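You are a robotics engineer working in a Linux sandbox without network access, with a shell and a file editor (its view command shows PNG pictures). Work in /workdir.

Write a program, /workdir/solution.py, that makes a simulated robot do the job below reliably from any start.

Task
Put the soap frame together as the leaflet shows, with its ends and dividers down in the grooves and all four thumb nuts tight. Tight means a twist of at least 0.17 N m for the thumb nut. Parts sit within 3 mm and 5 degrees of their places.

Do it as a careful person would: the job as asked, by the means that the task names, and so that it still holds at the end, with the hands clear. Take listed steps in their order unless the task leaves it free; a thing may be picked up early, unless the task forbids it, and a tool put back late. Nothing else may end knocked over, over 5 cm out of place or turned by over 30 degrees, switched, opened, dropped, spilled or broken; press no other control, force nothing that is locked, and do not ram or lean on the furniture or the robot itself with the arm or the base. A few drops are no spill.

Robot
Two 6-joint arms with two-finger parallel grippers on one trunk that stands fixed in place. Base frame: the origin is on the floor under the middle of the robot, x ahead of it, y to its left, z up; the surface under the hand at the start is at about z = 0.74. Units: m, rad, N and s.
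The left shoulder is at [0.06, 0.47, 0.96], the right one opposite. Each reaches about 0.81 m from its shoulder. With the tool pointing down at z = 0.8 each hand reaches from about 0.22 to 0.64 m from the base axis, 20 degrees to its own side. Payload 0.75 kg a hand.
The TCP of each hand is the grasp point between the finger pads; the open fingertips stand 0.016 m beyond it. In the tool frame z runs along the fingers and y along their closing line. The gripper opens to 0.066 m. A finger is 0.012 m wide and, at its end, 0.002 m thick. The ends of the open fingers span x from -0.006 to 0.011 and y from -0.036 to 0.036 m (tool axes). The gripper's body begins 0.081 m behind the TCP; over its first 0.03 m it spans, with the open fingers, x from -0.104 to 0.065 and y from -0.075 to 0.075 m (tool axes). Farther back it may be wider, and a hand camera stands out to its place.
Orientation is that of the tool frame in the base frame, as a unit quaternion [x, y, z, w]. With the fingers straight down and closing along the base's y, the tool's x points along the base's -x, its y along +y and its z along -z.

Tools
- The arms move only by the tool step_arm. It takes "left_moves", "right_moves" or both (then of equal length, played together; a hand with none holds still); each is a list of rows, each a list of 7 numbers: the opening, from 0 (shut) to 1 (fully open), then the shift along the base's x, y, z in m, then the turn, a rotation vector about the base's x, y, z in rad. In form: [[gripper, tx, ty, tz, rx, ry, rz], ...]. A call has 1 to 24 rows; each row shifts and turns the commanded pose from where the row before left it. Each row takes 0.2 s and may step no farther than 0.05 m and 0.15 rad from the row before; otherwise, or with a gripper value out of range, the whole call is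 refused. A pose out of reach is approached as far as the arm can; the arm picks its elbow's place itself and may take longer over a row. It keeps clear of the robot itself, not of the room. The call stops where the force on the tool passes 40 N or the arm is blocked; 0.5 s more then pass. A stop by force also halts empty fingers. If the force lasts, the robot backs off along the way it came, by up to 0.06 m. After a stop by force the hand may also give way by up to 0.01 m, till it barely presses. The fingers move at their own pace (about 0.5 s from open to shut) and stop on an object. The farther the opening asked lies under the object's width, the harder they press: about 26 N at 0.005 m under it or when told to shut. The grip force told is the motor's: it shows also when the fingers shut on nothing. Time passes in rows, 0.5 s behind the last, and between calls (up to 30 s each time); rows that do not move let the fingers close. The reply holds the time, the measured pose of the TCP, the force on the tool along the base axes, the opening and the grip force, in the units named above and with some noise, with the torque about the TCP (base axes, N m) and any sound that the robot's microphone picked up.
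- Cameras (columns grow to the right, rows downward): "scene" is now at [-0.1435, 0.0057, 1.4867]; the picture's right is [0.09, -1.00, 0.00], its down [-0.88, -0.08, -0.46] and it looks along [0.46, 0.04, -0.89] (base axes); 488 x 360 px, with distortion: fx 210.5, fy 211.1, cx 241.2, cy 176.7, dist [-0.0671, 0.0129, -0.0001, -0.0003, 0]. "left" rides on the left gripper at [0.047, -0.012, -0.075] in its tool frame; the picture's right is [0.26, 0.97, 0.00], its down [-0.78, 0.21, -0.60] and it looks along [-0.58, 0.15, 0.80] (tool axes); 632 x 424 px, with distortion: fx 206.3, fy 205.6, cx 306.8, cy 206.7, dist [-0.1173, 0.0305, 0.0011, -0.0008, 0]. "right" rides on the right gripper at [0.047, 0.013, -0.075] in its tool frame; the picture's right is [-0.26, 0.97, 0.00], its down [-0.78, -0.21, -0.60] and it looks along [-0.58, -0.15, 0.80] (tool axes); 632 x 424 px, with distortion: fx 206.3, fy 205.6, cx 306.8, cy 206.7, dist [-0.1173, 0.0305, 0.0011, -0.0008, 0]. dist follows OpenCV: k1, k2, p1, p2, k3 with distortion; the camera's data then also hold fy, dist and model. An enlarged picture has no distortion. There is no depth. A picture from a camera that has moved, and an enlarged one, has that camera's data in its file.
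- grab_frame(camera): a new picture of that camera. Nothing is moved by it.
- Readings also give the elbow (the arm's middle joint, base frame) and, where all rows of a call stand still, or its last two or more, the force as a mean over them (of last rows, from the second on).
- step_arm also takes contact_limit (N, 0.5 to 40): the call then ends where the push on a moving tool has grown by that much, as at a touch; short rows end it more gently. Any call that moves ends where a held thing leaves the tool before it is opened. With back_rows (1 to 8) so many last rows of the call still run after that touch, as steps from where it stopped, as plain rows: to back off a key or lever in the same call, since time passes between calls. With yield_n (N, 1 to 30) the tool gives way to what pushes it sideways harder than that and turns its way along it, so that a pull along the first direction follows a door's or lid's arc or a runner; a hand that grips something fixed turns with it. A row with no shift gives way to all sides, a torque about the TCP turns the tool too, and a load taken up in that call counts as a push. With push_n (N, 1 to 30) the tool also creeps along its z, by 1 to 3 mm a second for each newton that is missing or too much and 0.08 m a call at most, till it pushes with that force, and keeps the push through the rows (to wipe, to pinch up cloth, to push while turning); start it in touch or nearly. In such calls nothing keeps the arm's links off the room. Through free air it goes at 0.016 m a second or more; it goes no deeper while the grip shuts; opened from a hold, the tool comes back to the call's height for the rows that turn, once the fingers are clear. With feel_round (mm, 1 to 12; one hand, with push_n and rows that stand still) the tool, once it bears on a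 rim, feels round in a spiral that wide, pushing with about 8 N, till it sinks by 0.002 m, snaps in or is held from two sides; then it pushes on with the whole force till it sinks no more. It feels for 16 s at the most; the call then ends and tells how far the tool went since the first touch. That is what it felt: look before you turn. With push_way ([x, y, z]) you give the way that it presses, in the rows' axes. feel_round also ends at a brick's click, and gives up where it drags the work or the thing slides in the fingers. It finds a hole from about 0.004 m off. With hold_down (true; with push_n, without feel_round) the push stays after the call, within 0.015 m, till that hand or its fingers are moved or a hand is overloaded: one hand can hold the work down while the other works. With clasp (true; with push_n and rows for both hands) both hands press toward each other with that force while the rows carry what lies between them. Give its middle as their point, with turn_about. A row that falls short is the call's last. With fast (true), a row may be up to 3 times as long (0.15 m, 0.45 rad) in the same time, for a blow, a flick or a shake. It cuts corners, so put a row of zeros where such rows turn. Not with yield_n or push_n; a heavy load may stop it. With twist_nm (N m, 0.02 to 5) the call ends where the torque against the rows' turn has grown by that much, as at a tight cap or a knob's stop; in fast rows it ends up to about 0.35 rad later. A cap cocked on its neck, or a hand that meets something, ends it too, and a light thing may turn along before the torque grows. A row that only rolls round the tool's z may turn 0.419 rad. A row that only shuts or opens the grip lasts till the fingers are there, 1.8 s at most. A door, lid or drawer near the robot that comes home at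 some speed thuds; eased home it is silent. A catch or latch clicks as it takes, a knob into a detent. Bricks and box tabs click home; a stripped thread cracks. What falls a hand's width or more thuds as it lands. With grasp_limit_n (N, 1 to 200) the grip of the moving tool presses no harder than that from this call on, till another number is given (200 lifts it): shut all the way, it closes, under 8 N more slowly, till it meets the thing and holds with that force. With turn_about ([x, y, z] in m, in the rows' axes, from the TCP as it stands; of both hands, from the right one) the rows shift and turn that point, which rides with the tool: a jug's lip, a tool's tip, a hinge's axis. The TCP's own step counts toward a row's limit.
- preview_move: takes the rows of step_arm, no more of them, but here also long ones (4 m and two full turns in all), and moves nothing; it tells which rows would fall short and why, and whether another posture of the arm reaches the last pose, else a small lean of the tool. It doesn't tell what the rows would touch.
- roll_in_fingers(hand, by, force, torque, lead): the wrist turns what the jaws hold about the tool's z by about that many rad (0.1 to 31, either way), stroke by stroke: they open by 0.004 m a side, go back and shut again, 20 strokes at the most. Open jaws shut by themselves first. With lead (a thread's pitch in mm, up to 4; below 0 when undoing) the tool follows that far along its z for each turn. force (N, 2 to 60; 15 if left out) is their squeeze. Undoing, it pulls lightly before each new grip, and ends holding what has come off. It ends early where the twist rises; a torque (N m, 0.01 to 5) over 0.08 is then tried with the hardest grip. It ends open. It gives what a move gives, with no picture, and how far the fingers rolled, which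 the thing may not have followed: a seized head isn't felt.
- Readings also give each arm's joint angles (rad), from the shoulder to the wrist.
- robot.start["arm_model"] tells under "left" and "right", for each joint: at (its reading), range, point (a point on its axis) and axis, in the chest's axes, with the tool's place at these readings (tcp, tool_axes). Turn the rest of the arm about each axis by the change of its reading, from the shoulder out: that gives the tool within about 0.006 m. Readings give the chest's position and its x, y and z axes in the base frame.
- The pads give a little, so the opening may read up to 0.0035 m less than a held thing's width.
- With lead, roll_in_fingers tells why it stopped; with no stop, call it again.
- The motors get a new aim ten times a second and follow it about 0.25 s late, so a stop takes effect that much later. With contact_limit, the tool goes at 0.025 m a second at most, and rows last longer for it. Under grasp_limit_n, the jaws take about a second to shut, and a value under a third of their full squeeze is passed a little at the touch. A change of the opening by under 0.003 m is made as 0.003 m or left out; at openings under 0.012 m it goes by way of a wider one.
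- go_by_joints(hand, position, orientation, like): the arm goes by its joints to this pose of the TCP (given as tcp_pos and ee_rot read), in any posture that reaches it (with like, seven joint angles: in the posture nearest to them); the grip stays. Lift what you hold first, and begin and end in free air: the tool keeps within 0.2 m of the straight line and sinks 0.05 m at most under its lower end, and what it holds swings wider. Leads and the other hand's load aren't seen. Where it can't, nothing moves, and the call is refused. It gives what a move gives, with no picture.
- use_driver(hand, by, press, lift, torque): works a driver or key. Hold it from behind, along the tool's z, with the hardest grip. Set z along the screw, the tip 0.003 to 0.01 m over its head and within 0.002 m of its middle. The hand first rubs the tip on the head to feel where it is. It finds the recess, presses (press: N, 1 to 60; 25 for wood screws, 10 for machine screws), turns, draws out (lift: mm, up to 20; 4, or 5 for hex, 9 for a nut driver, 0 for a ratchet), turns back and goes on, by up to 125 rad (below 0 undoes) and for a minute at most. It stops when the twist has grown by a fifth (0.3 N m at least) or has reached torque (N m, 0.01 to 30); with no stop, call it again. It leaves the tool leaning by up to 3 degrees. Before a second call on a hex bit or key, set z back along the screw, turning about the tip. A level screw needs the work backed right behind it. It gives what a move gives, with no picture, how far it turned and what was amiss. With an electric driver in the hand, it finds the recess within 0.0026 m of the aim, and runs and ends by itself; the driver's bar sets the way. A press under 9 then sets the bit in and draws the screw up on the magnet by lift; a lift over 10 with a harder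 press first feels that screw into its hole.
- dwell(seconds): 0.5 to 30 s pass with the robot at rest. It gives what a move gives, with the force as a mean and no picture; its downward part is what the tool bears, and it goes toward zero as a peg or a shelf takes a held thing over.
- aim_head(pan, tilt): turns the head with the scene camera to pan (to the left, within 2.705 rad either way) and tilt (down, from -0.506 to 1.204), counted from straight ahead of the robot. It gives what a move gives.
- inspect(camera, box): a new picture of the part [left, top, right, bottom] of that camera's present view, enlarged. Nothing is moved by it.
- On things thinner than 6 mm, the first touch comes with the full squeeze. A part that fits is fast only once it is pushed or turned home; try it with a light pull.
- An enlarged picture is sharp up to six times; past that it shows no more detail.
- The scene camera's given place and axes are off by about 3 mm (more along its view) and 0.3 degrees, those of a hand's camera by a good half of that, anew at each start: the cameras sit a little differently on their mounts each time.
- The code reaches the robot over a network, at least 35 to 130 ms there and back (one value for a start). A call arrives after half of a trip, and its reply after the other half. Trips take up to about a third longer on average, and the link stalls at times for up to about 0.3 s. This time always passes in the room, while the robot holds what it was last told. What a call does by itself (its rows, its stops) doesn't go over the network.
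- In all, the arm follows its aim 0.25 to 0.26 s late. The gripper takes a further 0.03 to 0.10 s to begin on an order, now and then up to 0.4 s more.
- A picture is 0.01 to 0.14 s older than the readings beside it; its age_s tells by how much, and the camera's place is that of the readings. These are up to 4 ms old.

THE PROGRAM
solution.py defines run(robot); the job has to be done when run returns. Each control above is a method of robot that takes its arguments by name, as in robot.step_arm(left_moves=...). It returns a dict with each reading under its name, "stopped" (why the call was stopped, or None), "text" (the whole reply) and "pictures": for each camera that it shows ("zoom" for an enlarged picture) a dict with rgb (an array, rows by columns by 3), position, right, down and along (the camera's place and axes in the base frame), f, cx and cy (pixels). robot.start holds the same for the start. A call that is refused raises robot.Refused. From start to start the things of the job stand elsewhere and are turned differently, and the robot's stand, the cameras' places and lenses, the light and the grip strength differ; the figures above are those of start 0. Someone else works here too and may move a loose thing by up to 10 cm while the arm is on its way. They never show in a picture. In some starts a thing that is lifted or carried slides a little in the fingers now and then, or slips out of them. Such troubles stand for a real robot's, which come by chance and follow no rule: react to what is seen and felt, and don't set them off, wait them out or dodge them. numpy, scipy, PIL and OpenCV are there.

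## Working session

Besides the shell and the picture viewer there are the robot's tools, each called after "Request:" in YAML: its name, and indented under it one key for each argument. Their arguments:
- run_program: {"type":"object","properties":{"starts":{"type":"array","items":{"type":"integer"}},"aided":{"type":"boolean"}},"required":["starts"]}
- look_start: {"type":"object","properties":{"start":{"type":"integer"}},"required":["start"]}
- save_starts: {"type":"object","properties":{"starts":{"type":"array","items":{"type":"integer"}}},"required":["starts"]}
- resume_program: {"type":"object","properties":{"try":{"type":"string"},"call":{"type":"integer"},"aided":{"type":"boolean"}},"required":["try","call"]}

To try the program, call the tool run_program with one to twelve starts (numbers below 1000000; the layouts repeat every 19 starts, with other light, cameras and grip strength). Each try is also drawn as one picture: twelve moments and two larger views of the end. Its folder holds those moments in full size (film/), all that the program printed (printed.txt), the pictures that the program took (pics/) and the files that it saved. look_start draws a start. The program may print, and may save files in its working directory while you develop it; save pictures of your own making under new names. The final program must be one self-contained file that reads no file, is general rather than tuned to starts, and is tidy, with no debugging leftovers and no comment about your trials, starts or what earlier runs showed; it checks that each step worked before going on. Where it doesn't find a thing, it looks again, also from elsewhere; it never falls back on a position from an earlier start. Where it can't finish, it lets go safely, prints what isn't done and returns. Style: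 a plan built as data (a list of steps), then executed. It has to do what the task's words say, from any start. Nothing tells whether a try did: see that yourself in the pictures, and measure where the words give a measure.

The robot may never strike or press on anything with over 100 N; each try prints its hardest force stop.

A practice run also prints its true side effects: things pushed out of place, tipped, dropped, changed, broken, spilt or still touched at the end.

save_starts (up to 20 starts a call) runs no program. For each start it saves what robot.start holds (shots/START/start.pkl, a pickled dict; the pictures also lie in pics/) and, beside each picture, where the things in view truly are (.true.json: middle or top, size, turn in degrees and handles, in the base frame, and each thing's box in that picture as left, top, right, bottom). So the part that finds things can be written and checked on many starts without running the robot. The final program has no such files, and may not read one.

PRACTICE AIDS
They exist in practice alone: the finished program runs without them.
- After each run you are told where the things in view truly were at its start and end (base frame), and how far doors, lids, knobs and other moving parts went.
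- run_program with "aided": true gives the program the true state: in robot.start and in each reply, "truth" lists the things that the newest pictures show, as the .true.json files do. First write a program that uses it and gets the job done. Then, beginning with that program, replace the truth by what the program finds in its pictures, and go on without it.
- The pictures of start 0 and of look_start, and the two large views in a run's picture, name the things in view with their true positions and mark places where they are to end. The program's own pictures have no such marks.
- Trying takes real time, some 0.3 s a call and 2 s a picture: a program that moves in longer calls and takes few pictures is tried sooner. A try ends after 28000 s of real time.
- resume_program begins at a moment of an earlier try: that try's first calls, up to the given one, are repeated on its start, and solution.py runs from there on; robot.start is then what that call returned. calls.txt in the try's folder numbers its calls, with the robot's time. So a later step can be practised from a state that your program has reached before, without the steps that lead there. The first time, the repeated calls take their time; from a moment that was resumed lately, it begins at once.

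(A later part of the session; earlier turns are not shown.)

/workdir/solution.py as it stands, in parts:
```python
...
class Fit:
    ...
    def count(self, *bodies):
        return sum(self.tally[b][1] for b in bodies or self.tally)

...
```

```bash
cd /workdir && sed -n 1081,1500p solution.py
```

```text
        if self.board in self.lost:
            return norm(points[:, :2], axis=1) < 0.8
        return (abs(carry(inv(self.board.pose), points)) < BOARD / 2 + 0.2).all(1)

    def judge(self, body, at, loose, sightings):
        """Fits the body from this pose on, and tells how well the pictures then bear it out."""
        body.pose, group = at, self.with_riders(body)
        views = [s.view for s in sightings if s.view.shows(s.view.project(carry(at, body.shape.bulk))).any()]
        fit = Fit(views, group, self.scenery(body) + group, {body: loose})
        if 0.4 < fit.share() < 0.9:
            fit = Fit(views, group, self.scenery(body) + group, {body: loose})
        colour = max(agreement(sightings, b.shape, b.pose)[0] for b in group if b.kind in (body.kind, "side"))
        middle = carry(body.pose, [body.shape.bulk.mean(0)])
        vacant = all(b.shape.distance(carry(inv(b.pose), middle), MM) > 0 for b in self.things(body))
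        share = fit.share() * (fit.matches() > 12 and colour > 0 and vacant)
        return Verdict(abs(colour) ** 0.5 * share ** 3, share, body.pose)

    def find(self, body, sightings, hints=(), least=0.6):
        """Searches the pictures for a lost thing: at the poses hinted at, and then everywhere,
        in one way of resting after the other."""
        eye, ground = sightings[0].view.camera.place, [b for b in self.things() if b.kind in ("board", "base")]
        doubt = 3 + 30 * body.shape.radius, 1 + 0.3 / body.shape.radius
        verdicts = [self.judge(body, at, sliding(at, *doubt), sightings) for at in hints]
        best = max([Verdict(0.05, 0, None), *verdicts], key=lambda verdict: verdict.merit)
        for lay in 2 * LAYS[body.kind]:
            if best.share > 0.85 and body.kind != "nut":
                break
            for guess in guesses(sightings, body.shape, lay, self.near_board):
                for at in (guess, guess @ HALF_TURN)[:1 + (body.kind in ("side", "board"))]:
                    if lay is not None:
                        at = grounded(body.shape, at, eye, ground)
                    verdict = self.judge(body, at, spread(*doubt) if lay is None else sliding(at, *doubt), sightings)
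                    if lay is None and verdict.merit > best.merit:
                        propped = grounded(body.shape, verdict.pose, eye, self.things(), askew=True)
                        verdict = verdict._replace(pose=propped)
                    if verdict.merit > best.merit * (1 if lay == 0 else 1.2):
                        best = verdict
        if best.share > least:
            body.pose = best.pose
            self.mark_found(body, sightings)

    def mark_found(self, body, sightings):
        self.lost.discard(body)
        for sighting in sightings:
            sighting.add(self.with_riders(body))

    def find_leaflet(self, views):
        """It stands somewhere behind the board and faces it."""
        best, loose = Verdict(0, 0, None), {self.leaflet: spread([16, 16, 0], [0, 0, 6])}
        for along, behind in itertools.product(np.arange(-0.24, 0.25, 0.04), (0.3, 0.34)):
            self.leaflet.pose = self.board.pose @ pose((along, behind, -BOARD[2]))
            fit = Fit(views, [self.leaflet], self.scenery() + [self.leaflet], loose)
            if fit.share() * fit.matches() > best.merit:
                best = Verdict(fit.share() * fit.matches(), fit.share(), self.leaflet.pose)
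        if best.share > 0.4:
            self.leaflet.pose = best.pose
            self.lost.discard(self.leaflet)

    def find_furniture(self, views):
        """Finds the board, beginning from the teal dividers in its rack, and levels the camera by it."""
        sightings, hints = [Sighting(view, self.scenery()) for view in views], []
        rays, behind = map(np.vstack, zip(*(s.strays(TEAL) for s in sightings)))
        if len(rays):
            anchor = np.median(behind + rays / rays[:, 2:] * (BOARD[2] + WALL / 2), axis=0) - Z * WALL / 2
            hints = np.array([level(anchor, yaw * DEG) @ inv(pose((*RACK[3][1:], 0))) for yaw in range(0, 360, 3)])
            hints = hints[np.argsort(-agreement(sightings, self.board.shape, hints))[:6]]
        self.find(self.board, sightings, hints, least=0.72)
        if self.board in self.lost:
            raise Setback("the work board is not to be seen")
        loose = {self.board: sliding(self.board.pose, 8, 1), views[0].camera: spread(4, 0.3)}
        Fit(views, self.things(), self.scenery(), loose)

    def hints(self, body, sightings):
        """Where colour alone would miss a lost thing: a part in its seat or slot, the base under the sides."""
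        if body is not self.base:
            slots = [self.board.pose @ level((x, y, 0), np.pi / 2) for kind, x, y in RACK if kind == body.kind]
            return slots + [seat.landing for seat in self.seats.values() if seat.kind == body.kind and not seat.part]
        sides = [b for b in self.with_riders(body) if b.kind == "side"]
        poses = np.array([nudged(body.pose, slide) for slide in slides(0.12, 0.01, 40, 5)])
        scores = sum(agreement(sightings, side.shape, poses @ side.local) for side in sides)
        return poses[np.argsort(-scores)[:6]] if sides else []

    def search(self, views):
        """Searches the views for all that is lost."""
        missing = [b for b in (self.base, *self.parts) if b in self.lost]
        sightings = [Sighting(view, self.scenery()) for view in views if missing]
        for body in missing:
            self.find(body, sightings, self.hints(body, sightings))

    def lose(self, body):
        for seat in self.seats.values():
            if seat.part is body:
                seat.vacate()
        body.attach(None)
        self.lost.add(body)

    def update(self, views):
        """Confirms each thing where it was last seen, and searches for the others."""
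        for body in (self.base, *self.parts):
            if body in self.things(*self.robot):
                seated = body.home is not None
                amount = PLAY[body.kind] if seated else sliding(body.pose, 3, 1.5)
                fit = Fit(views, self.with_riders(body), self.scenery(), {body: amount})
                if fit.share() < (0.45 if seated else 0.65) and fit.count() > 8:
                    fit.undo()
                    self.lose(body)
        self.search(views)


# ---------------------------------------------------------------- choosing grasps and routes

Choice = collections.namedtuple("Choice", "cost action arguments")
NO_WAY = Choice(np.inf, None, ())
DETOUR = 6.0
NUT_GRIP, TURNING_OPENING = 0.023, 0.046
# Twists on a nut, in N m.
TIGHT, BINDING, WRIST_FRICTION, TWIST_MARGIN = 0.17, 0.13, 0.035, 0.17

# Turns after which a part still stands the same way, and those that stand it on its head.
ALIKE = {"side": [np.eye(4)], "end": [np.eye(4), HALF_TURN], "divider": [np.eye(4), HALF_TURN],
         "nut": [level((0, 0, 0), yaw * DEG) for yaw in range(0, 360, 15)]}
UPENDED = pose(Z * WALL, DOWN)


def cheapest(choices):
    return min(choices, key=lambda choice: choice.cost, default=NO_WAY)


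@functools.lru_cache(maxsize=None)
def grasps_of(kind):
    """Tool poses in the part's axes: by its faces from above, and by its edges if it lies flat."""
    if kind == "nut":
        return [pose(Z * 0.0115, DOWN @ rot(Y * tilt * DEG)) @ pose(-PAD - Z * 0.002) for tilt in range(-180, 180, 10)]
    places = (0, -0.023, 0.023, -0.07, 0.07) if kind == "side" else (0, -0.01, 0.01, -0.019, 0.019, -0.028, 0.028)
    tilts = (*range(-72, 73, 12), -42, -30, 30, 42)
    grasps = [pose((x, 0, WALL - 0.012), DOWN @ rot(Y * tilt * DEG)) @ pose(-PAD)
              for x in places for tilt in tilts if abs(tilt) < 45 or (abs(x) > 0.02 and x * tilt > 0)]
    tips = pose((-PAD[0], 0, min(THICK[kind] / 2 - MM, 4 * MM) - FINGERTIP[0] * MM))
    grasps += [pose((x, 0, WALL / 2), rot(X * sign * np.pi / 2) @ rot(Y * tilt * DEG)) @ tips
               for x in (0, -0.023, 0.023) for sign in (-1, 1) for tilt in (0, -20, 20)]
    return grasps + [HALF_TURN @ grasp for grasp in grasps if kind == "side"]


def span(kind, grasp):
    """The part's width between the fingers."""
    return THICK[kind] if abs(grasp[2, 1]) < 0.7 else SHAPES[kind].high[2]


def opening_for(kind, grasp):
    return min(span(kind, grasp) + 0.022, FULL_OPENING)


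def roomy_gripper(opening):
    return gripper_shape(round(opening / MM), 0.006)


def open_gripper(kind, at, grasp):
    """The room that the gripper takes up as it comes for a part at this pose."""
    gripper = Body("gripper", at @ grasp)
    gripper.shape = roomy_gripper(opening_for(kind, grasp))
    return gripper


def stance_cost(hand, tool, opening, obstacles, lift=0.04):
    """How awkward it is for the hand to work at this pose and to rise from it."""
    top = shifted(tool, Z * lift)
    if not (tool[2, 2] < 0.1 and hand.reaches(top, 0.004) and hand.reaches(tool)):
        return np.inf
    gripper, ground = roomy_gripper(opening), [b for b in obstacles if b.kind in GROUND]
    room = clearance(gripper, tool, [b for b in obstacles if b not in ground], 0.02)
    if room < MM or clearance(gripper, tool, ground, MM) < MM / 2:
        return np.inf
    q, spare = hand.joints_at(tool), hand.chain.spare(hand.reading_at(tool))
    lean = np.arccos(np.clip(-tool[2, 2], -1, 1))
    terms = lean / 0.55, 0.008 / room, 0.03 / spare, 0.3 / (np.pi - abs(q[5])), 0.5 / q[4], q[3] / 1.2
    return sum(term ** 2 for term in terms)


def upright_over(hand, point):
    """The tool pose that points straight down at the point, with the wrist in the middle of its roll."""
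    tool = pose(point, DOWN)
    return pose(point, hand.heading(tool) @ DOWN)


def can_turn_nut(hand, point, obstacles, spare):
    tool, gripper = upright_over(hand, point + Z * NUT_GRIP), roomy_gripper(TURNING_OPENING)
    sweep = (tool @ level((0, 0, 0), roll) for roll in np.arange(-3, 3, 0.5))
    return hand.reaches(tool, spare) and all(clearance(gripper, at, obstacles, 0.006) > 0.005 for at in sweep)


def free_place(hand, scene, reserved=()):
    """The action that stands what the hand holds on the board, well clear of all else."""
    part, others, options = hand.held, [*scene.obstacles(), *reserved], []
    for point, turn in itertools.product(scene.board_points(0.04), ALIKE["nut"][::3]):
        at = pose(point) @ turn
        room = clearance(part.shape, at, others, 0.08)
        if room > 0.005:
            cost = stance_cost(hand, at @ hand.grasp, opening_for(part.kind, hand.grasp), [scene.board, *others])
            options.append(Choice(cost + (0.06 / room) ** 2 + 4 * norm(point - part.place), "set_down", (hand, at)))
    return cheapest(options)


class Siting:
    """Chooses where to slide the frame, so that the hands get at its nuts and it is clear of
    the `wanted` bodies."""

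    def __init__(self, hands, scene, wanted=()):
        self.hands, self.scene, self.base, self.wanted = hands, scene, scene.base, wanted
        self.around, self.frame = scene.obstacles(scene.base), scene.with_riders(scene.base)

    def serves(self, at, seats, spare):
        moved = at @ inv(self.base.pose)
        studs = [carry(moved, seat.place) for seat in seats]
        return (all(any(can_turn_nut(hand, stud, self.around, spare) for hand in self.hands) for stud in studs)
                and all(clearance(b.shape, moved @ b.pose, self.wanted) > spare / 2 for b in self.frame))

    def gripping(self, goal):
        """The best grip on a side by which to draw the frame to the goal."""
        options, sides = [], [b for b in self.frame if b.kind == "side"]
        for hand, side, grasp in itertools.product(self.hands, sides, grasps_of("side")):
            if grasp[2, 2] < -0.8 and not hand.held:
                opening, others = opening_for("side", grasp), [b for b in self.frame if b is not side]
                cost = (stance_cost(hand, side.pose @ grasp, opening, self.around + others)
                        + stance_cost(hand, goal @ side.local @ grasp, opening, self.around)
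                        + (carry(grasp, PAD)[0] / 0.02) ** 2)
                options.append(Choice(cost, "slide_base", (hand, side, grasp, goal)))
        return cheapest(options)

    def next_action(self, seats, spare):
        """The least slide that serves; if loose nuts bar every such slide, the move of one of them.
        The fingers are too weak to turn the frame on the spot."""
        base, nuts, clearing = self.base, self.scene.loose("nut"), NO_WAY
        for slide in slides(0.2, 0.02, 60, 10) if self.gripping(base.pose).cost < np.inf else ():
            way = [Body("base", nudged(base.pose, slide * share)) for share in (1, 0.75, 0.5, 0.25)]
            corners = carry(inv(self.scene.board.pose) @ way[0].pose, base.shape.corners)
            off_the_board = (abs(corners) > BOARD / 2 + 0.01)[:, :2].any()
            on_the_spot = norm(slide[:2]) < 0.08 * abs(slide[5])
            if on_the_spot or off_the_board or not self.serves(way[0].pose, seats, spare):
                continue
            barring = [b for b in self.around
                       if clearance(b.shape, b.pose, way, 0.01) < clearance(b.shape, b.pose, [base], 0.007) - MM]
            if not barring and (choice := self.gripping(way[0].pose)).cost < np.inf:
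                return choice
            if barring and clearing is NO_WAY and set(barring) <= set(nuts):
                clearing = Choice(DETOUR, "move_aside", (barring[0], way))
        return clearing


class Router:
    """Chooses how a part gets to a seat: straight, from hand to hand, or by way of the board."""

    def __init__(self, hands, scene, seat):
        self.hands, self.scene, self.seat, self.kind = hands, scene, seat, seat.kind
        self.obstacles, self.tables = scene.scenery(*scene.robot), {}
        self.fallen = [part for part in scene.loose(self.kind)
                       if (abs(carry(inv(scene.base.pose), part.place)) < BASE / 2)[:2].all()]

    def other(self, hand):
        return self.hands[hand is self.hands[0]]

    def stance(self, hand, at, grasp, lift=0.04, but=()):
        lever = abs(carry(grasp, PAD)[0]) / (0.02 if self.kind == "side" else 0.04)
        obstacles = [b for b in self.obstacles if b not in but]
        return lever ** 2 + stance_cost(hand, at @ grasp, opening_for(self.kind, grasp), obstacles, lift)

    def seating(self, hand, grasp):
        return cheapest(Choice(self.stance(hand, self.seat.pose @ turn, grasp, self.seat.gates[0] + 0.025, self.fallen),
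                               "insert", (hand, self.seat, turn)) for turn in ALIKE[self.kind])

    def meeting(self, grasps):
        """A pose of the part in the air at which both hands can have their grasps on it."""
        left, right = (grasps[hand] for hand in self.hands)
        up, leftward = unit(-left[:3, 2] - right[:3, 2]), unit(right[:3, 2] - left[:3, 2])
        between = pose((left[:3, 3] + right[:3, 3]) / 2, np.c_[np.cross(leftward, up), leftward, up])
        for roll, yaw, height in itertools.product((0, -30, 30, -60, 60, -90), (0, -25, 25), (0.95, 1.03)):
            at = pose((0.36, 0, height), rot(Z * yaw * DEG) @ rot(Y * roll * DEG)) @ inv(between)
            stances = [(hand, at @ grasps[hand] @ pose(-Z * back)) for hand in self.hands for back in (0, 0.07)]
            bodies = [Body(self.kind, at), open_gripper(self.kind, at, left), open_gripper(self.kind, at, right)]
            if (all(hand.reaches(tool, 0.03) for hand, tool in stances)
                    and all(clearance(b.shape, b.pose, self.obstacles) > 0.025 for b in bodies)):
                return at
        return None

    def passing(self, hand, grasp, passes):
        """The best way to hand the part over, with room between the two grippers."""
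        taker, giver, best = self.other(hand), open_gripper(self.kind, np.eye(4), grasp), NO_WAY
        for (cost, onward), turn in itertools.product(self.table(taker, passes - 1), ALIKE[self.kind]):
            taking = turn @ onward
            if DETOUR + cost + 0.5 < best.cost and -0.9 < grasp[:3, 2] @ taking[:3, 2] < 0.75:
                room = clearance(roomy_gripper(opening_for(self.kind, taking)), taking, [giver], 0.014)
                cost += DETOUR + (0.014 / room) ** 2 - 1 if room > 0.004 else np.inf
                if cost < best.cost and (at := self.meeting({hand: grasp, taker: taking})) is not None:
                    best = Choice(cost, "hand_over", (hand, taker, taking, at))
        return best

    def spots(self):
        """Free places on the board, near both arms, from which a nut can go straight to the seat."""
        tried, chosen, others = [], [], self.scene.obstacles()
        ways = [(hand, turn, grasp) for hand in self.hands
                for _, grasp in self.table(hand, 0)[:10] for turn in ALIKE["nut"][::2]]
        shoulders = np.array([hand.chain.shoulder for hand in self.hands])
        for point in sorted(self.scene.board_points(0.015), key=lambda p: norm(p - shoulders, axis=1).max()):
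            if len(chosen) < 3 and point[0] > 0.28 and all(norm(point - p) > 0.05 for p in tried):
                if clearance(SHAPES["nut"], pose(point), others) > 0.024:
                    tried.append(point)
                    if any(self.stance(hand, pose(point) @ turn, grasp) < 2 * DETOUR for hand, turn, grasp in ways):
                        chosen.append(point)
        return chosen

    def setting_down(self, hand, grasp):
        """Stands a nut where either hand can take it anew; from a lean it rights itself."""
        options = []
        for rank, spot in enumerate(self.spots):
            for lean, turn in itertools.product((0, -15, 15), ALIKE["nut"][::2]):
                at = pose(spot + Z * COLLAR_R * abs(np.sin(lean * DEG))) @ turn @ pose(rotation=rot(Y * lean * DEG))
                cost = 2 * DETOUR + 2 * rank + abs(lean) / 2 + self.stance(hand, at, grasp)
                options.append(Choice(cost, "set_down", (hand, at)))
        return cheapest(options)

    def onward(self, hand, grasp, passes):
        """The best next action for a hand that holds the part so."""
        best = self.seating(hand, grasp)
        if passes and best.cost > DETOUR:
            by_board = self.kind == "nut" and passes == 1
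            best = cheapest([best, self.setting_down(hand, grasp) if by_board else self.passing(hand, grasp, passes)])
        return best

    def table(self, hand, passes):
        """The grasps from which this hand gets the part to the seat, cheapest first."""
        if (hand, passes) not in self.tables:
            rows = [(self.onward(hand, grasp, passes).cost, grasp) for grasp in grasps_of(self.kind)]
            self.tables[hand, passes] = sorted((row for row in rows if row[0] < np.inf), key=lambda row: row[0])
        return self.tables[hand, passes]

    def picks(self, parts, ignored=()):
        """The ways to pick up one of these parts, easiest first."""
        picks = []
        for part, hand, grasp in itertools.product(parts, self.hands, grasps_of(self.kind)):
            turns = ALIKE[self.kind]
            if self.kind != "nut" and part.pose[2, 2] < 0.7:
                turns = turns + [UPENDED @ turn for turn in turns]
            picks.append(cheapest(Choice(self.stance(hand, part.pose @ turn, grasp, but=(part, *ignored)),
                                         "pick", (hand, part, turn, grasp)) for turn in turns))
        return sorted((pick for pick in picks if pick.cost < np.inf), key=lambda pick: pick.cost)

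    def fetching(self, parts, ignored=()):
        """The way to pick up one of these parts that leads on best."""
        best, picks = NO_WAY, self.picks(parts, ignored)
        for passes, pick in itertools.product(range(4), picks):
            if pick.cost + passes * (DETOUR + 1) < best.cost and (passes < 2 or best is NO_WAY):
                hand, *_, grasp = pick.arguments
                best = cheapest([best, pick._replace(cost=pick.cost + self.onward(hand, grasp, passes).cost)])
        return best

    def next_action(self):
        """Goes on with a part that is held; else fetches one, first any that has fallen on the frame."""
        for hand in (h for h in self.hands if h.held):
            if hand.held.kind != self.kind:
                return free_place(hand, self.scene)
            choices = (self.onward(hand, hand.grasp, passes) for passes in (1, 2, 3))
            return next((choice for choice in choices if choice.cost < np.inf), NO_WAY)
        best = self.fetching(self.fallen)
        if best is NO_WAY:
            parts, frame = self.scene.loose(self.kind), self.scene.with_riders(self.scene.base)
            best = self.fetching(parts)
            if best.cost > 4 * DETOUR and (unbarred := self.fetching(parts, frame)).cost < best.cost - 2 * DETOUR:
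                return Choice(unbarred.cost, "make_room", (self.seat, *unbarred.arguments[1:]))
        return best


class Seat(Body):
    """Where on the base a part belongs.  Its gates are the heights at which the part can catch:
    the top of the grooves, the tips of the studs, and the shanks under their threads."""

    def __init__(self, kind, x, y, yaw, base):
        height = BASE[2] + WALL * (kind == "nut")
        super().__init__(kind, level((x, y, height), yaw * DEG), base)
        self.gates = [WALL] if kind in GROOVES else [top - height for top in (STUD_TOP, SHANK_TOP) if top > height]
        self.home, self.part, self.twists = self.local, None, []

    @property
    def tight(self):
        """Readings scatter, so the twists on a nut have to exceed the limit by a margin in all."""
        return sum(max(twist - TIGHT - WRIST_FRICTION, 0) for twist in self.twists) > TWIST_MARGIN

    @property
    def landing(self):
        """Where the part comes to rest by its own weight."""
        return self.pose @ pose(Z * THREAD_START * (self.kind == "nut"))

    def follow(self, sides):
        """Lays a plate's seat midway between its two grooves, which shift with the sides' play."""
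        floors = [np.r_[carry(inv(side.home), self.home[:3, 3])[0], SIDE_THICK / 2 - GROOVE_DEPTH, 0] for side in sides]
        a, b = (carry(inv(self.home) @ side.local, floor) for side, floor in zip(sides, floors))
        self.local = self.home @ level((a + b) * (0.5, 0.5, 0), (b - a)[1] / (b - a)[0])

    def heights(self, part):
        """How high the part's two lower ends stand over the seat."""
        reach = part.shape.high[0] * (self.kind != "nut")
        return carry(inv(self.pose) @ part.pose, [(-reach, 0, 0), (reach, 0, 0)])[:, 2]

    def nearest_turn(self, part):
        return min(ALIKE[self.kind], key=lambda turn: norm(offset(self.pose @ turn, part.pose)[3:]))

    def lines_up(self, part):
        miss = offset(self.pose @ self.nearest_turn(part), part.pose)
        return norm(miss[:2]) < 0.003 and norm(miss[3:]) < (15 if self.kind == "nut" else 5) * DEG

    def bears(self, part):
        heights, landing = self.heights(part), THREAD_START * (self.kind == "nut")
        return self.lines_up(part) and -0.003 < heights.mean() < landing + 0.002 and heights.max() < landing + 0.003

    def accept(self, part):
        height = np.clip(self.heights(part)[0], 0, THREAD_START) * (self.kind == "nut")
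        self.part, part.home = part, self.local @ self.nearest_turn(part)
        part.parent, part.local = self.parent, shifted(part.home, Z * height)

    def vacate(self):
        self.part.attach(None)
```

```bash
cd /workdir && sed -n 1501,1860p solution.py
```

```text
        self.part.home, self.part, self.twists = None, None, []


# ---------------------------------------------------------------- looking and moving about

PLAY = {"side": spread([0.6, 0.6, 0], [0, 0, 0.25]), "end": spread([0.8, 0.7, 0], [0.4, 0, 0.7]),
        "divider": spread([0.8, 0.7, 0], [0.7, 0, 0.7]), "nut": spread([0, 0, 4], 0)}
# The share of a part's edges that a good fit finds; a nut's knurl hides more of them.
CLEARLY = {"side": 0.8, "end": 0.8, "divider": 0.8, "nut": 0.62}
AMPLE = 0.025


def in_fingers(doubt):
    """The spread of a held part, which can slide and swing between the pads but hardly across them."""
    return spread([2.5 * doubt, 0.6, 2.5 * doubt], [0.8, 3 * doubt, 0.8])


def surroundings(part, margin=0.012):
    return carry(part.pose, part.shape.corners)[:, None] + margin * np.vstack([np.eye(3), -np.eye(3)])


class Bench:
    """The robot at its table: it looks around and gets its hands from place to place."""

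    def __init__(self, robot):
        self.link = Link(robot)
        self.hands = self.link.hands
        self.head = Eye(self.link, "scene", Body("camera", camera_pose(robot.start["pictures"]["scene"])))
        self.scene = Scene([body for hand in self.hands for body in (hand, *hand.limbs)])
        for hand in self.hands:
            tips = Body("fingertips", parent=hand)
            fit = Fit([hand.eye.lens], [tips], [tips], {hand.eye.camera: spread(2.2, 0.1)})
            if fit.share() < 0.7:
                fit.undo()

    def fit(self, views, loose, bodies=None, least=0.6):
        """A fit that reaches out farther if it must; None, with nothing moved, if it fails."""
        for reach in (1, 2, 4):
            widened = {frame: reach * amount for frame, amount in loose.items()}
            fit = Fit(views, bodies or self.scene.things(), self.scene.scenery(), widened)
            if fit.share() > least + 0.15 / reach and fit.matches() > 12:
                return fit
            fit.undo()
        return None

    def slips(self, hand, view, doubt):
        """Guesses at how a held part has shifted in the fingers, each with its spread: not at all,
        swung about the pads, or so that it best explains the colours in the view."""
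        part, last = hand.held, hand.pads.local
        most, pivot = (180, carry(part.local, part.shape.middle)) if part.kind == "nut" else (72, np.zeros(3))
        yield last, in_fingers(doubt)
        for swing in sorted(range(-most, most + 1, 12), key=abs):
            yield last @ pose(pivot, rot(Y * swing * DEG)) @ pose(-pivot), in_fingers(2)
        yield last, in_fingers(5)
        if part.kind != "nut":
            grid = itertools.product(np.arange(-40, 41, 4) * MM, [0], np.arange(-24, 41, 4) * MM, range(-96, 97, 6))
            poses = last @ np.array([pose(shift, rot(Y * swing * DEG)) for *shift, swing in grid])
            scores = agreement([Sighting(view, self.scene.scenery(part))], part.shape, hand.pose @ poses @ part.local)
            yield from ((poses[i], in_fingers(1.5)) for i in np.argsort(-scores)[:8])

    def lies(self, nut, amount):
        """Guesses at how a loose nut lies, each with its spread: as was thought, or in any other way."""
        last, middle = nut.pose, nut.shape.middle
        yield from ((last, amount * reach) for reach in (1, 2, 4))
        for lay in LAYS["nut"][:-1]:
            for yaw in range(0, 360, 20 if lay % 180 else 360):
                rotation = rot(Z * yaw * DEG) @ rot(X * lay * DEG)
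                yield pose(carry(last, middle), rotation) @ pose(-middle), spread(4, [7, 7, 0])

    def try_guesses(self, part, frame, trials, views):
        """Fits the part by moving the frame that it rides on, from one guess after the other, and
        tells whether it is there.  A nut looks much the same any way up, so it is judged by the
        hand's sharpest view alone, and the more strictly the farther it would have turned."""
        if part.kind == "nut":
            views = [view for view in views if view.camera is not self.head.camera][-1:]
        last, best = frame.local, Verdict(0, 0, None)
        for frame.local, amount in trials:
            fit = Fit(views, [part], self.scene.scenery(), {frame: amount})
            share = fit.matches() / max(fit.count(), 6)
            if part.kind == "nut":
                share -= min(0.35 * norm(offset(last, frame.local)[3:]), 0.18)
            if share ** 3 * fit.matches() > 1.3 * best.merit:
                best = Verdict(share ** 3 * fit.matches(), share, frame.local)
            if best.share > CLEARLY[part.kind]:
                break
        seen = best.share > CLEARLY[part.kind] - 0.2
        frame.local = best.pose if seen else last
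        return seen

    def locate(self, frame, amount, views):
        """Fits a frame, with all that rides on it, which may be off by that amount."""
        riders = [b for b in self.scene.things() if b.rides_on(frame)]
        if frame.kind == "nut":
            seen = self.try_guesses(frame, frame, self.lies(frame, amount), views)
        else:
            seen = self.fit(views, {frame: amount}, riders, least=0.5)
        if not seen:
            if frame in self.scene.parts:
                self.scene.lose(frame)
            raise Setback(f"the {riders[0].kind} is not seen where it was thought to be")

    def look(self, hand, views=(), doubt=1.0, loose=None):
        """Finds where the hand, what it holds, the frame and the `loose` things truly are."""
        scene, views, loose = self.scene, [hand.eye.wide(), *views], dict(loose or {})
        holds = {holder: holder.pads.local for holder in self.hands if holder.held}
        from_head = [view for view in views if view.camera is self.head.camera]
        base_doubt = loose.get(scene.base, sliding(scene.base.pose, 1.5, 0.4))
        self.fit(from_head, {scene.base: base_doubt}, scene.with_riders(scene.base))
        self.fit(views[:1], {hand: doubt * spread(3, 1.2)}, scene.things(*self.hands), least=0.45)
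        if scene.base not in loose:
            self.fit(views, {scene.base: sliding(scene.base.pose, 1, 0.4)}, scene.with_riders(scene.base))
        for frame, amount in loose.items():
            self.locate(frame, amount, views)
        if hand.held and not self.try_guesses(hand.held, hand.pads, self.slips(hand, views[-1], doubt), views):
            raise Setback(f"the {hand.held.kind} is not seen in the {hand.name} fingers")
        settled = {scene.base: sliding(scene.base.pose, 0.5, 0.2), hand: spread(1.5, 0.5)}
        settled.update({part: PLAY[part.kind] for part in scene.things() if part.home is not None})
        settled.update({holder.pads: in_fingers(1) / 2 for holder in holds})
        settled.update({frame: amount / 2 for frame, amount in loose.items()})
        fit = Fit(views, scene.things(), scene.scenery(), settled, wide=False)
        for group in (scene.with_riders(body) for body in scene.things() if body.parent is None):
            if fit.count(*group) > 30 and fit.share(*group) < 0.3:
                raise Setback(f"the {group[0].kind} is no longer seen where it was")
        if fit.share() < 0.55:
            raise Setback(f"the {hand.name} camera shows other things than expected")
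        hand.learn_error()
        for holder, before in holds.items():
            if (abs(offset(before, holder.pads.local)) > spread(9, 10)).any():
                raise Setback(f"the {holder.held.kind} has slipped in the {holder.name} fingers")
        return fit

    def close_up(self, hand, part, margin=0.012):
        """Enlarged views of a part from the hand and, with this margin, from the head."""
        return [hand.eye.zoom(surroundings(part)), self.head.zoom(surroundings(part, margin))]

    def raised(self, hand, tool, height, inward=0.0):
        """The tool pose lifted to this height at least, and drawn in as far as the arm needs."""
        toward = unit((hand.chain.shoulder - tool[:3, 3]) * (1, 1, 0))
        for pull in np.arange(inward, 0.2, 0.01):
            lifted = shifted(tool, Z * max(height - tool[2, 3], 0) + toward * pull)
            if hand.reaches(lifted):
                return lifted
        return shifted(tool, Z * max(height - tool[2, 3], 0))

    def travel(self, hand, goal):
        """Swings the hand to the goal, by way of higher and nearer poses if things are in the way."""
        obstacles, ways = self.scene.scenery(hand, *hand.limbs), []

        def room_at(tool):
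            room = clearance(hand.shape, tool, obstacles)
            return clearance(hand.held.shape, tool @ inv(hand.grasp), obstacles, room) if hand.held else room

        def leeway(tool):
            """The room at a pose on the way; near a cramped end, as much as there is there will do."""
            room = room_at(tool)
            due = min(least + 0.25 * max(norm(tool[:3, 3] - end[:3, 3]) - 0.04, 0) for end, least in ends)
            return AMPLE if room >= min(due, AMPLE) else room

        arrival = hand.pose_at(hand.joints_at(goal))
        ends = [(end, room_at(end) - 0.3 * abs(room_at(end))) for end in (hand.pose, arrival)]
        for height, inward in ((0, 0), (0.95, 0), (1.02, 0), (0.97, 0.1), (1.08, 0.1)):
            stops = [self.raised(hand, at, height, inward) for at in (hand.pose, goal) if at[2, 3] < height or inward]
            legs = []
            for stop in (*stops, goal):
                legs.append(hand.swing(legs[-1][-1] if legs else hand.q, stop))
            ways.append((min(leeway(hand.pose_at(q)) for leg in legs for q in leg), legs))
            if ways[-1][0] >= AMPLE:
                break
        room, legs = max(ways, key=lambda way: way[0])
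        if room < 0.004:
            raise Setback(f"the {hand.name} hand has no free way")
        for leg in legs:
            hand.follow(leg)

    def park(self, *hands):
        """Gets the hands out of the way; one that holds a part stays over its end of the board."""
        for hand in hands:
            over_board = carry(self.scene.board.pose, (0, -0.06, 0.21)) + Y * hand.side * 0.33
            rest = upright_over(hand, over_board) if hand.held else hand.rest
            if norm(hand.place - rest[:3, 3]) > 0.05:
                self.travel(hand, rest)
            hand.restate()

    def make_way(self, hand):
        self.park(*(other for other in self.hands if other is not hand))

    def rise(self, hand, height):
        """Goes straight up, slowly at first."""
        hand.move(shifted(hand.pose, Z * 0.028), pace=0.008, free=False)
        hand.move(self.raised(hand, hand.pose, hand.place[2] + height - 0.028))

    def let_go(self, hand, onto=None):
        opening = opening_for(hand.held.kind, hand.grasp)
        hand.relax()
        hand.drop(onto)
        hand.grip(opening)

    def table_views(self):
        """Enlarged views from the head that cover what the arms can reach."""
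        tile = np.array(list(itertools.product((-0.14, 0.14), (-0.2, 0.2), [BOARD_Z])))
        return [self.head.zoom(tile + (x, y, 0)) for x in (0.3, 0.58) for y in (0.52, 0.13, -0.26)]

    def survey(self):
        """Gets the arms out of sight and finds everything on the table."""
        scene = self.scene
        self.park(*self.hands)
        views = self.table_views()
        first = scene.board in scene.lost
        if first:
            scene.find_furniture(views)
        if scene.leaflet in scene.lost:
            behind = itertools.product((-0.36, 0.36), (0.2, 0.38), (0, 0.25))
            scene.find_leaflet([self.head.zoom(carry(scene.board.pose, list(behind)))])
        scene.update(views)
        if first:
            loose = {b: sliding(b.pose, 4, 1) for b in scene.things() if b.parent is None}
            Fit(views, scene.things(), scene.scenery(), {**loose, self.head.camera: spread(3, 0.3)}, wide=False)
            self.find_hands()

    def hover(self, hand, point):
        """Brings the hand upright to the point, or as near as it reaches."""
        self.make_way(hand)
        self.travel(hand, self.raised(hand, upright_over(hand, point), 0))

    def examine(self, hand):
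        """Shows the head camera the face of what the hand holds."""
        self.hover(hand, (0.34, 0.1 * hand.side, 0.98))
        with contextlib.suppress(Setback):
            self.look(hand, self.close_up(hand, hand.held, 0.045), 2)

    def search_by_hand(self):
        """Looks for what is lost from over the table, where less is hidden than from the head."""
        for hand, (x, y) in itertools.product(self.hands, ((0.46, 0.15), (0.27, 0.2), (0.42, 0.45))):
            if self.scene.lost - {self.scene.leaflet} and not hand.held:
                self.hover(hand, (x, y * hand.side, 0.96))
                with contextlib.suppress(Setback):
                    self.look(hand, (), 2)
                self.scene.search([hand.eye.wide()])

    def find_hands(self):
        """Takes a first measure of each arm's error from the picture that it took at the start."""
        for hand in self.hands:
            hand.take_reading(self.link.robot.start)
            if self.fit([hand.eye.lens], {hand: spread(6, 3)}, least=0.45):
                hand.learn_error()
        self.link.call("dwell", seconds=0.5)


# ---------------------------------------------------------------- putting parts in their seats

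# How well a part is lined up before it is lowered, in the base's axes.
AIM = {"side": spread([0.3, 0.3, 1.5], [0.5, 0.5, 0.15]), "end": spread([0.3, 0.3, 1.5], [0.7, 0.7, 0.4]),
       "divider": spread([0.3, 0.3, 1.5], [0.7, 0.7, 0.4]), "nut": spread([0.35, 0.35, 1.5], [1.2, 1.2, 6])}
# How far a part that has entered its seat can be from where it should end.
RELEASED = {"side": spread([0.6, 0.6, 2], [0.3, 0.7, 0.25]), "end": spread([0.8, 0.4, 2], [0.1, 1, 0.4]),
            "divider": spread([0.8, 0.4, 2], [0.1, 1, 0.4]), "nut": spread([0.8, 0.8, 2], [1, 1, 0])}
HOVER, NEAR, FAR = 0.004, 0.042, 0.08


class Fitter(Bench):
    """The handling of parts; Router chooses among these actions."""

    def shut(self, hand, kind, grasp):
        hand.grip(0)
        hand.send([hand.aim])
        if not -0.0036 < hand.width - span(kind, grasp) < 0.004 or hand.width < 0.0012:
            width = hand.width
            hand.grip(opening_for(kind, grasp))
            raise Setback(f"the {hand.name} fingers shut to {width / MM:.1f} mm, which does not fit the {kind}")

    def standing_off(self, hand, tool, back):
        """The pose from which to come at the tool pose: behind it, or as much higher as the arm's
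        reach and the robot's own deck demand."""
        for upward in (0, 0.5, 1, 2, 99):
            start = shifted(tool, back * unit(Z * upward - tool[:3, 2]))
            if hand.reaches(start, 0.002) and clearance(hand.shape, start, [self.scene.trunk]) > back / 4:
                break
        return start

    def approach(self, hand, part, grasp):
        """Comes up to a part, looking twice on the way, and tells whether it lies as was thought."""
        self.make_way(hand)
        hand.opening, thought = opening_for(part.kind, grasp), part.pose
        self.travel(hand, self.raised(hand, self.standing_off(hand, part.pose @ grasp, FAR), 0))
        self.look_at_part(hand, part, 1.3, lean=0)
        if norm(offset(thought, part.pose)[3:]) < 15 * DEG:
            self.travel(hand, self.standing_off(hand, part.pose @ grasp, NEAR))
            self.look_at_part(hand, part, 0.6, lean=2 * (part.kind in GROOVES))
        return norm(offset(thought, part.pose)[3:]) < 15 * DEG

    def look_at_part(self, hand, part, doubt, lean):
        if part.home is not None:
            self.look(hand, (), doubt)
        elif part.kind != "nut" and abs(part.pose[2, :3]).max() > 0.9999:
            self.look(hand, (), doubt, {part: sliding(part.pose, 2, 1) + spread(0, [lean, 0, 0])})
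        else:
            self.look(hand, self.close_up(hand, part), doubt, {part: spread(2.5, [4, 4, 4 * (part.kind != "nut")])})

    def close_in(self, hand, part, grasp):
        """Lines the hand up where it stands off, brings it onto the part and shuts it."""
        goal = part.pose @ grasp
        hand.settle(self.standing_off(hand, goal, NEAR), spread([3, 3, 6], 2), PAD, tries=3)
        hand.move(goal, pace=0.008)
        if norm(hand.place - goal[:3, 3]) > 0.012:
            raise Setback(f"the {hand.name} fingers do not get round the {part.kind}")
        hand.settle(goal, spread([0.9, 0.9, 1.2], 1), PAD, tries=4)
        self.shut(hand, part.kind, grasp)

    def pick(self, hand, part, turn, grasp):
        """Picks the part up, unless it proves to lie so that the grasp has to be chosen anew."""
        part.attach(None)
        part.pose = part.pose @ turn
        if self.approach(hand, part, grasp):
            self.close_in(hand, part, grasp)
            hand.take(part)
            self.rise(hand, 0.1)

    def slide_base(self, hand, side, grasp, goal):
        """Draws the frame over the board by one of its sides, leading by as much as it drags."""
        base, most_lead = self.scene.base, spread([12, 12, 0], [0, 0, 4])
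        if not self.approach(hand, side, grasp):
            return
        self.close_in(hand, side, grasp)
        held = inv(hand.pose) @ base.pose
        end = goal @ inv(held)
        hand.move(end, pace=0.005, free=False)
        hand.move(displaced(end, np.clip(gap(hand.pose, end), -most_lead, most_lead)), pace=0.005, free=False)
        hand.move(shifted(hand.pose, -0.003 * (goal @ side.home)[:3, 1]), free=False)
        hand.relax()
        base.pose = level((*(hand.pose @ held)[:2, 3], BOARD_Z), yaw_of(hand.pose @ held))
        hand.grip(opening_for("side", grasp))
        self.rise(hand, 0.06)
        self.look(hand, self.close_up(hand, base), 1, {base: sliding(base.pose, 5, 3)})

    def hand_over(self, giver, taker, grasp, at):
        part = giver.held
        self.make_way(giver)
        self.travel(giver, at @ giver.grasp)
        self.look(giver, self.close_up(giver, part))
        taker.opening = opening_for(part.kind, grasp)
        loose = {giver: spread(1.5, 0.4), giver.pads: in_fingers(1) / 3}
        for back, doubt in ((0.07, 1.2), (NEAR, 0.5)):
            self.travel(taker, part.pose @ grasp @ pose(-Z * back))
            self.look(taker, self.close_up(taker, part), doubt, loose)
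        self.close_in(taker, part, grasp)
        self.let_go(giver)
        taker.take(part)
        giver.move(giver.pose @ pose(-Z * 0.06))

    def set_down(self, hand, at):
        part = hand.held
        self.make_way(hand)
        self.travel(hand, shifted(at @ hand.grasp, Z * 0.03))
        self.look(hand, self.close_up(hand, part))
        hand.move(shifted(at @ hand.grasp, Z * 0.006), pace=0.008)
        hand.sink(part.place[2] - at[2, 3] + MM, inv(hand.grasp)[:3, 3])
        self.let_go(hand)
        part.pose = level((*part.place[:2], BOARD_Z), yaw_of(part.pose))
        hand.move(self.raised(hand, hand.pose @ pose(-Z * 0.05), 0), pace=0.012)
```

```bash
cd /workdir && sed -n 1861,2190p solution.py
```

```text
    def aim_over(self, hand, seat, turn, height):
        return seat.pose @ pose(Z * height) @ turn @ hand.grasp

    def look_at_seat(self, hand, seat, doubt):
        self.look(hand, self.close_up(hand, hand.held), doubt)
        if seat.kind in GROOVES:
            seat.follow([b for b in self.scene.with_riders(self.scene.base) if b.kind == "side"])

    def insert(self, hand, seat, turn):
        part = hand.held
        self.make_way(hand)
        self.travel(hand, self.aim_over(hand, seat, turn, seat.gates[0] + 0.025))
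        self.look_at_seat(hand, seat, 1)
        for gate in seat.gates:
            self.pass_gate(hand, seat, turn, gate)
        if part.kind != "nut":
            self.lower(hand, seat, turn)
        self.let_go(hand)
        self.rise(hand, 0.05)
        part.pose = seat.landing @ turn
        if not self.confirm(hand, seat, part, (0, 0.04, -0.04)):
            raise Setback(f"the {part.kind} is not down in its seat")

    def confirm(self, hand, seat, part, viewpoints):
        """Looks whether the part is down in the seat: from where the hand is (0), or from so far along the frame."""
        start = part.pose
        for along in viewpoints:
            if along:
                self.hover(hand, seat.place + self.scene.base.pose[:3, 0] * along + Z * (part.shape.high[2] + 0.06))
            part.pose = start
            self.look(hand, self.close_up(hand, part), 1 if along else 0.6, {part: RELEASED[part.kind]})
            if seat.bears(part):
                seat.accept(part)
                return True
        return False

    def pass_gate(self, hand, seat, turn, gate):
        """Lines the part up just over a gate and sinks it past; where it catches, tries again."""
        part = hand.held
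        for attempt in range(8):
            hand.move(self.aim_over(hand, seat, turn, gate + HOVER), pace=0.008, free=gate == seat.gates[0])
            self.look_at_seat(hand, seat, 0.4)
            probe, foot = pose(rng.normal(size=3) * (1, 1, 0) * 0.1 * MM * attempt), inv(hand.grasp)[:3, 3]
            hand.settle(self.aim_over(hand, seat, probe @ turn, gate), AIM[part.kind], foot, hover=HOVER)
            hand.sink(seat.heights(part).mean() - gate + 0.005, foot)
            if seat.heights(part).mean() < gate - 0.002:
                self.look_at_seat(hand, seat, 0.6)
                if seat.heights(part).max() < gate - 0.0018 and seat.lines_up(part):
                    return
            hand.sink(seat.heights(part).min() - gate - HOVER, foot)
        raise Setback(f"the {part.kind} does not enter its seat")

    def lower(self, hand, seat, turn):
        """Slides a part down to the base.  A side is left at the outer end of its play, which
        makes room for the plates."""
        part = hand.held
        for _ in range(9):
            height = seat.heights(part).mean()
            aim = max(height - 0.016, 0.003) if height > 0.007 else -0.0015
            outward = pose(-Y * 0.7 * MM * (part.kind == "side" and height < 0.03))
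            hand.move(self.aim_over(hand, seat, outward @ turn, aim), pace=0.006, free=False)
            reached = seat.heights(part).mean()
            if reached < (0.003 if aim < 0 else 0.0012):
                return
            if reached > max(height - 0.008, 0.7 * height) or not seat.lines_up(part):
                hand.relax()
                self.look_at_seat(hand, seat, 0.6)
        raise Setback(f"the {part.kind} sticks on its way down")

    def carry_out(self, choice):
        if choice.cost == np.inf:
            raise Setback("the arms find no way to do it")
        getattr(self, choice.action)(*choice.arguments)


# ---------------------------------------------------------------- turning nuts

WRIST_SWING, NUT_OFFSET, BEARING_DOWN = 2.7, 0.001, 0.002


class Tightener(Fitter):
    """Runs nuts down their studs, stroke by stroke of the wrist."""

    def wound_back(self, hand, seat, lift=0.0):
        """The tool pose over the nut from which the wrist has its whole stroke before it."""
        height = NUT_GRIP + lift + np.clip(seat.heights(seat.part)[0] - 0.002, 0, THREAD_START)
        tool = upright_over(hand, seat.place + Z * height)
        return tool @ level((0, 0, 0), -WRIST_SWING - hand.chain.rolled(hand.joints_at(tool))) @ pose(-X * NUT_OFFSET)

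    def run_down(self, hand, height):
        """Turns the nut, the last of its way by feel, till it binds or the wrist runs out; tells whether it binds."""
        free_turn = (height - 0.0012) / PITCH * 2 * np.pi
        if free_turn > 0:
            hand.roll(min(free_turn, WRIST_SWING - hand.chain.rolled(hand.q)))
        while (rest := WRIST_SWING - hand.chain.rolled(hand.q)) > 0.05:
            hand.roll(min(0.25, rest))
            if hand.twist > BINDING and hand.mean_twist() > BINDING:
                return True
        return False

    def wring(self, hand, seat):
        """Turns on by small steps till the nut is tight or the fingers have slipped over two ribs
        of its knurl.  Notes the highest twist, and tells whether the nut binds."""
        seat.twists.append(0)
        for _ in range(13):
            hand.roll(0.07)
            seat.twists[-1] = max(seat.twists[-1], hand.mean_twist())
            if seat.tight:
                break
        return seat.twists[-1] > TIGHT

    def tighten(self, seat):
        nut, base = seat.part, self.scene.base
        able = [hand for hand in self.hands if can_turn_nut(hand, seat.place, self.scene.obstacles(base), 0.008)]
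        if not able:
            raise Setback("no hand has room to turn this nut")
        hand = max(able, key=lambda h: h.chain.spare(upright_over(h, seat.place)))
        self.make_way(hand)
        hand.opening = TURNING_OPENING
        self.travel(hand, self.raised(hand, self.wound_back(hand, seat, 0.035), 0))
        self.look(hand, self.close_up(hand, nut))
        hand.move(self.wound_back(hand, seat), pace=0.008)
        binds = False
        for count in range(20):
            frame_view = [self.head.zoom(surroundings(base))] if count % 2 else []
            fit = self.look(hand, [hand.eye.zoom(surroundings(nut)), *frame_view], 0.5)
            if fit.share(nut) < 0.4:
                self.scene.lose(nut)
                raise Setback("the nut is no longer seen on its stud")
            if not can_turn_nut(hand, seat.place, self.scene.obstacles(base), 0.005):
                raise Setback("the frame has crept out of reach")
            height = seat.heights(nut)[0]
            hand.settle(self.wound_back(hand, seat), spread([0.5, 0.5, 1], [0.8, 0.8, 6]), Z * PAD[2], tries=6)
            self.shut(hand, "nut", pose(rotation=DOWN))
            hold = inv(hand.pose) @ nut.pose
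            hand.sink(BEARING_DOWN)
            binds = self.wring(hand, seat) if binds and height < 0.0025 else self.run_down(hand, height)
            if (hand.pose @ hold)[2, 3] > nut.place[2] + 0.003 and height > THREAD_START - 0.002:
                seat.vacate()
                nut.pose = hand.pose @ hold
                hand.take(nut)
                raise Setback("the nut has ridden up instead of taking the thread")
            hand.relax()
            hand.grip(TURNING_OPENING)
            if seat.tight:
                self.rise(hand, 0.05)
                return self.look(hand, [hand.eye.zoom(surroundings(nut)), self.head.zoom(surroundings(base))])
            hand.roll(-WRIST_SWING - hand.chain.rolled(hand.q))
        raise Setback("the nut does not come tight")


# ---------------------------------------------------------------- the job

class Job(Tightener):
    """The steps of the plan.  Each does only what is still due, so it can be taken again."""

    def find_kit(self):
        self.survey()
        self.look_for_lost()

    def look_for_lost(self):
        self.search_by_hand()
        if self.scene.base in self.scene.lost:
            raise Setback("the base is not to be seen")

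    def bring_within_reach(self, seats=None, spare=0.022, wanted=()):
        """Unless the hands can turn the nuts at these seats, slides the frame to where they can,
        and if possible all nuts still due."""
        due = [seat for seat in self.scene.seats.values() if seat.kind == "nut" and not seat.tight]
        seats = due if seats is None else seats
        for _ in range(4):
            siting = Siting(self.hands, self.scene, wanted)
            if siting.serves(self.scene.base.pose, seats, spare):
                return
            choice = siting.next_action(due, spare + 0.015)
            if choice is NO_WAY:
                choice = siting.next_action(seats, spare + 0.005)
            if choice is NO_WAY:
                return
            self.carry_out(choice)

    def make_room(self, seat, part, turn, grasp):
        """Slides the frame out of the way of a hand that is to pick up a part."""
        self.bring_within_reach([], wanted=[open_gripper(part.kind, part.pose @ turn, grasp)])
        if not any(other.held for other in self.hands):
            self.carry_out(Router(self.hands, self.scene, seat).fetching([part]))

    def move_aside(self, nut, reserved):
        pick = cheapest(Router(self.hands, self.scene, self.scene.seats["first nut"]).picks([nut]))
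        self.carry_out(pick)
        self.put_down_all(reserved)

    def change_matters(self, router):
        """With no route to a seat: brings the frame nearer or, if no part can be gripped at all,
        doubts where they were seen."""
        parts = self.scene.loose(router.kind)
        if any(hand.held for hand in self.hands) or router.picks(parts):
            self.bring_within_reach(spare=0.04)
        else:
            for part in parts:
                self.scene.lose(part)

    def place(self, name):
        scene, seat = self.scene, self.scene.seats[name]
        if not seat.part:
            self.look_for_lost()
        for part in scene.loose(seat.kind):
            if not seat.part and seat.lines_up(part):
                hand = min(self.hands, key=lambda h: (bool(h.held), norm(seat.place - h.chain.shoulder)))
                self.confirm(hand, seat, part, (0.04, -0.04))
        for _ in range(10):
            if seat.part:
                return
            router = Router(self.hands, scene, seat)
            choice = router.next_action()
            if choice.cost == np.inf:
                self.change_matters(router)
                break
            self.carry_out(choice)
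        raise Setback(f"no {seat.kind} is found that an arm can bring to its seat")

    def screw_down(self, name):
        seat = self.scene.seats[name]
        if not seat.tight:
            self.place(name)
            self.bring_within_reach([seat], 0.012)
            self.tighten(seat)

    def undone(self):
        return [f"the {name} is not {'tight' if seat.part else 'in its seat'}"
                for name, seat in self.scene.seats.items() if not (seat.tight if seat.kind == "nut" else seat.part)]

    def free_hands(self):
        """Notes what has slipped out of the fingers, lets go of the frame and backs off."""
        for hand in self.hands:
            if hand.held and hand.width < max(span(hand.held.kind, hand.grasp) - 0.004, 0.0012):
                self.scene.lose(hand.held)
                hand.drop()
            if not hand.held and hand.opening == 0:
                hand.grip(min(hand.width + 0.022, FULL_OPENING))
        for hand in sorted(self.hands, key=lambda h: bool(h.held)):
            if norm(self.hands[0].place - self.hands[1].place) < 0.15:
                hand.move(self.raised(hand, hand.pose @ pose(-Z * 0.06), 0))
            elif hand.place[2] < 0.93:
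                self.rise(hand, 0.09)

    def put_down_all(self, reserved=()):
        for hand in self.hands:
            if hand.held:
                self.carry_out(free_place(hand, self.scene, reserved))

    def recover(self, failures):
        """Finds out anew how things stand, the more thoroughly the oftener a step has failed."""
        self.free_hands()
        holders = [hand for hand in self.hands if hand.held]
        if failures > 1 or not holders:
            self.survey()
        for hand in holders:
            self.examine(hand)
        if failures % 4 == 0:
            self.put_down_all()

    def stand_clear(self):
        self.free_hands()
        self.put_down_all()
        self.park(*self.hands)


SEATS = {
    "first side": ("side", 0, -STUD_Y, 0),
    "second side": ("side", 0, STUD_Y, 180),
    "first end": ("end", GROOVES["end"][0], 0, 90),
    "second end": ("end", GROOVES["end"][1], 0, 90),
    "first divider": ("divider", GROOVES["divider"][0], 0, 90),
    "second divider": ("divider", GROOVES["divider"][1], 0, 90),
    "third divider": ("divider", GROOVES["divider"][2], 0, 90),
    "first nut": ("nut", -STUD_X, -STUD_Y, 0),
    "second nut": ("nut", STUD_X, STUD_Y, 0),
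    "third nut": ("nut", -STUD_X, STUD_Y, 0),
    "fourth nut": ("nut", STUD_X, -STUD_Y, 0),
}
PLAN = [
    (Job.find_kit,),
    (Job.place, "first side"),
    (Job.place, "second side"),
    (Job.bring_within_reach,),
    (Job.place, "first end"),
    (Job.place, "second end"),
    (Job.place, "first divider"),
    (Job.place, "second divider"),
    (Job.place, "third divider"),
    (Job.place, "first nut"),
    (Job.screw_down, "first nut"),
    (Job.place, "second nut"),
    (Job.screw_down, "second nut"),
    (Job.place, "third nut"),
    (Job.screw_down, "third nut"),
    (Job.place, "fourth nut"),
    (Job.screw_down, "fourth nut"),
    (Job.survey,),
]


def attempt(job, step, tries=10):
    """Takes a step, again after each setback, and tells whether it worked."""
    action, *arguments = step
    for failures in range(tries):
        try:
            if failures:
                job.recover(failures)
            action(job, *arguments)
            return True
        except (Setback, ArithmeticError, LookupError, ValueError) as setback:
            print(f"{' '.join([action.__name__, *arguments])}: {setback}")
    return False


def run(robot):
    job = Job(robot)
    for _ in range(2):
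        if not all(attempt(job, step) for step in PLAN) or not job.undone():
            break
    attempt(job, (Job.stand_clear,), tries=3)
    if job.undone():
        print("Not done: " + "; ".join(job.undone()))
    else:
        print("The soap frame is together and its nuts are tight.")
```

```bash
cd /workdir && grep -n -A8 'self.hands = \[Hand' src/*.py; cat final.sh
```

```text
src/f_link.py:12:        self.hands = [Hand(self, name) for name in ("left", "right")]
src/f_link.py-13-
src/f_link.py-14-    def note(self, *what):  # DEV
src/f_link.py-15-        self.log.append((self.n, *[np.copy(w) if isinstance(w, np.ndarray) else w for w in what]))  # DEV
src/f_link.py-16-
src/f_link.py-17-    def call(self, name, **arguments):
src/f_link.py-18-        try:
src/f_link.py-19-            reply = getattr(self.robot, name)(**arguments)
src/f_link.py-20-        except self.robot.Refused as refusal:
#!/bin/bash
cd /workdir; cat src/[a-z]_*.py | grep -v '# DEV$' > ${1:-solution.py}; python3 -m py_compile ${1:-solution.py}
```

```bash
cd /workdir && sed -i '13s/.*/    # DEV/' src/f_link.py && ./final.sh && grep -n -A4 'self.hands = \[Hand' solution.py && awk 'length>120' solution.py | wc -l && python3 - <<'E'
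import re
s=open('/workdir/solution.py').read()
print([s[:m.start()].count('\n') for m in re.finditer(r'\n\n\n +\S|\n\n\n\n',s)])
E
md5sum solution.py; cp solution.py /tmp/solution_final_028.py
```

```text
1005:        self.hands = [Hand(self, name) for name in ("left", "right")]
1006-
1007-    def call(self, name, **arguments):
1008-        try:
1009-            reply = getattr(self.robot, name)(**arguments)
0
[]
bf40613a3094e62c8ac800c1b29a16d2  solution.py
```

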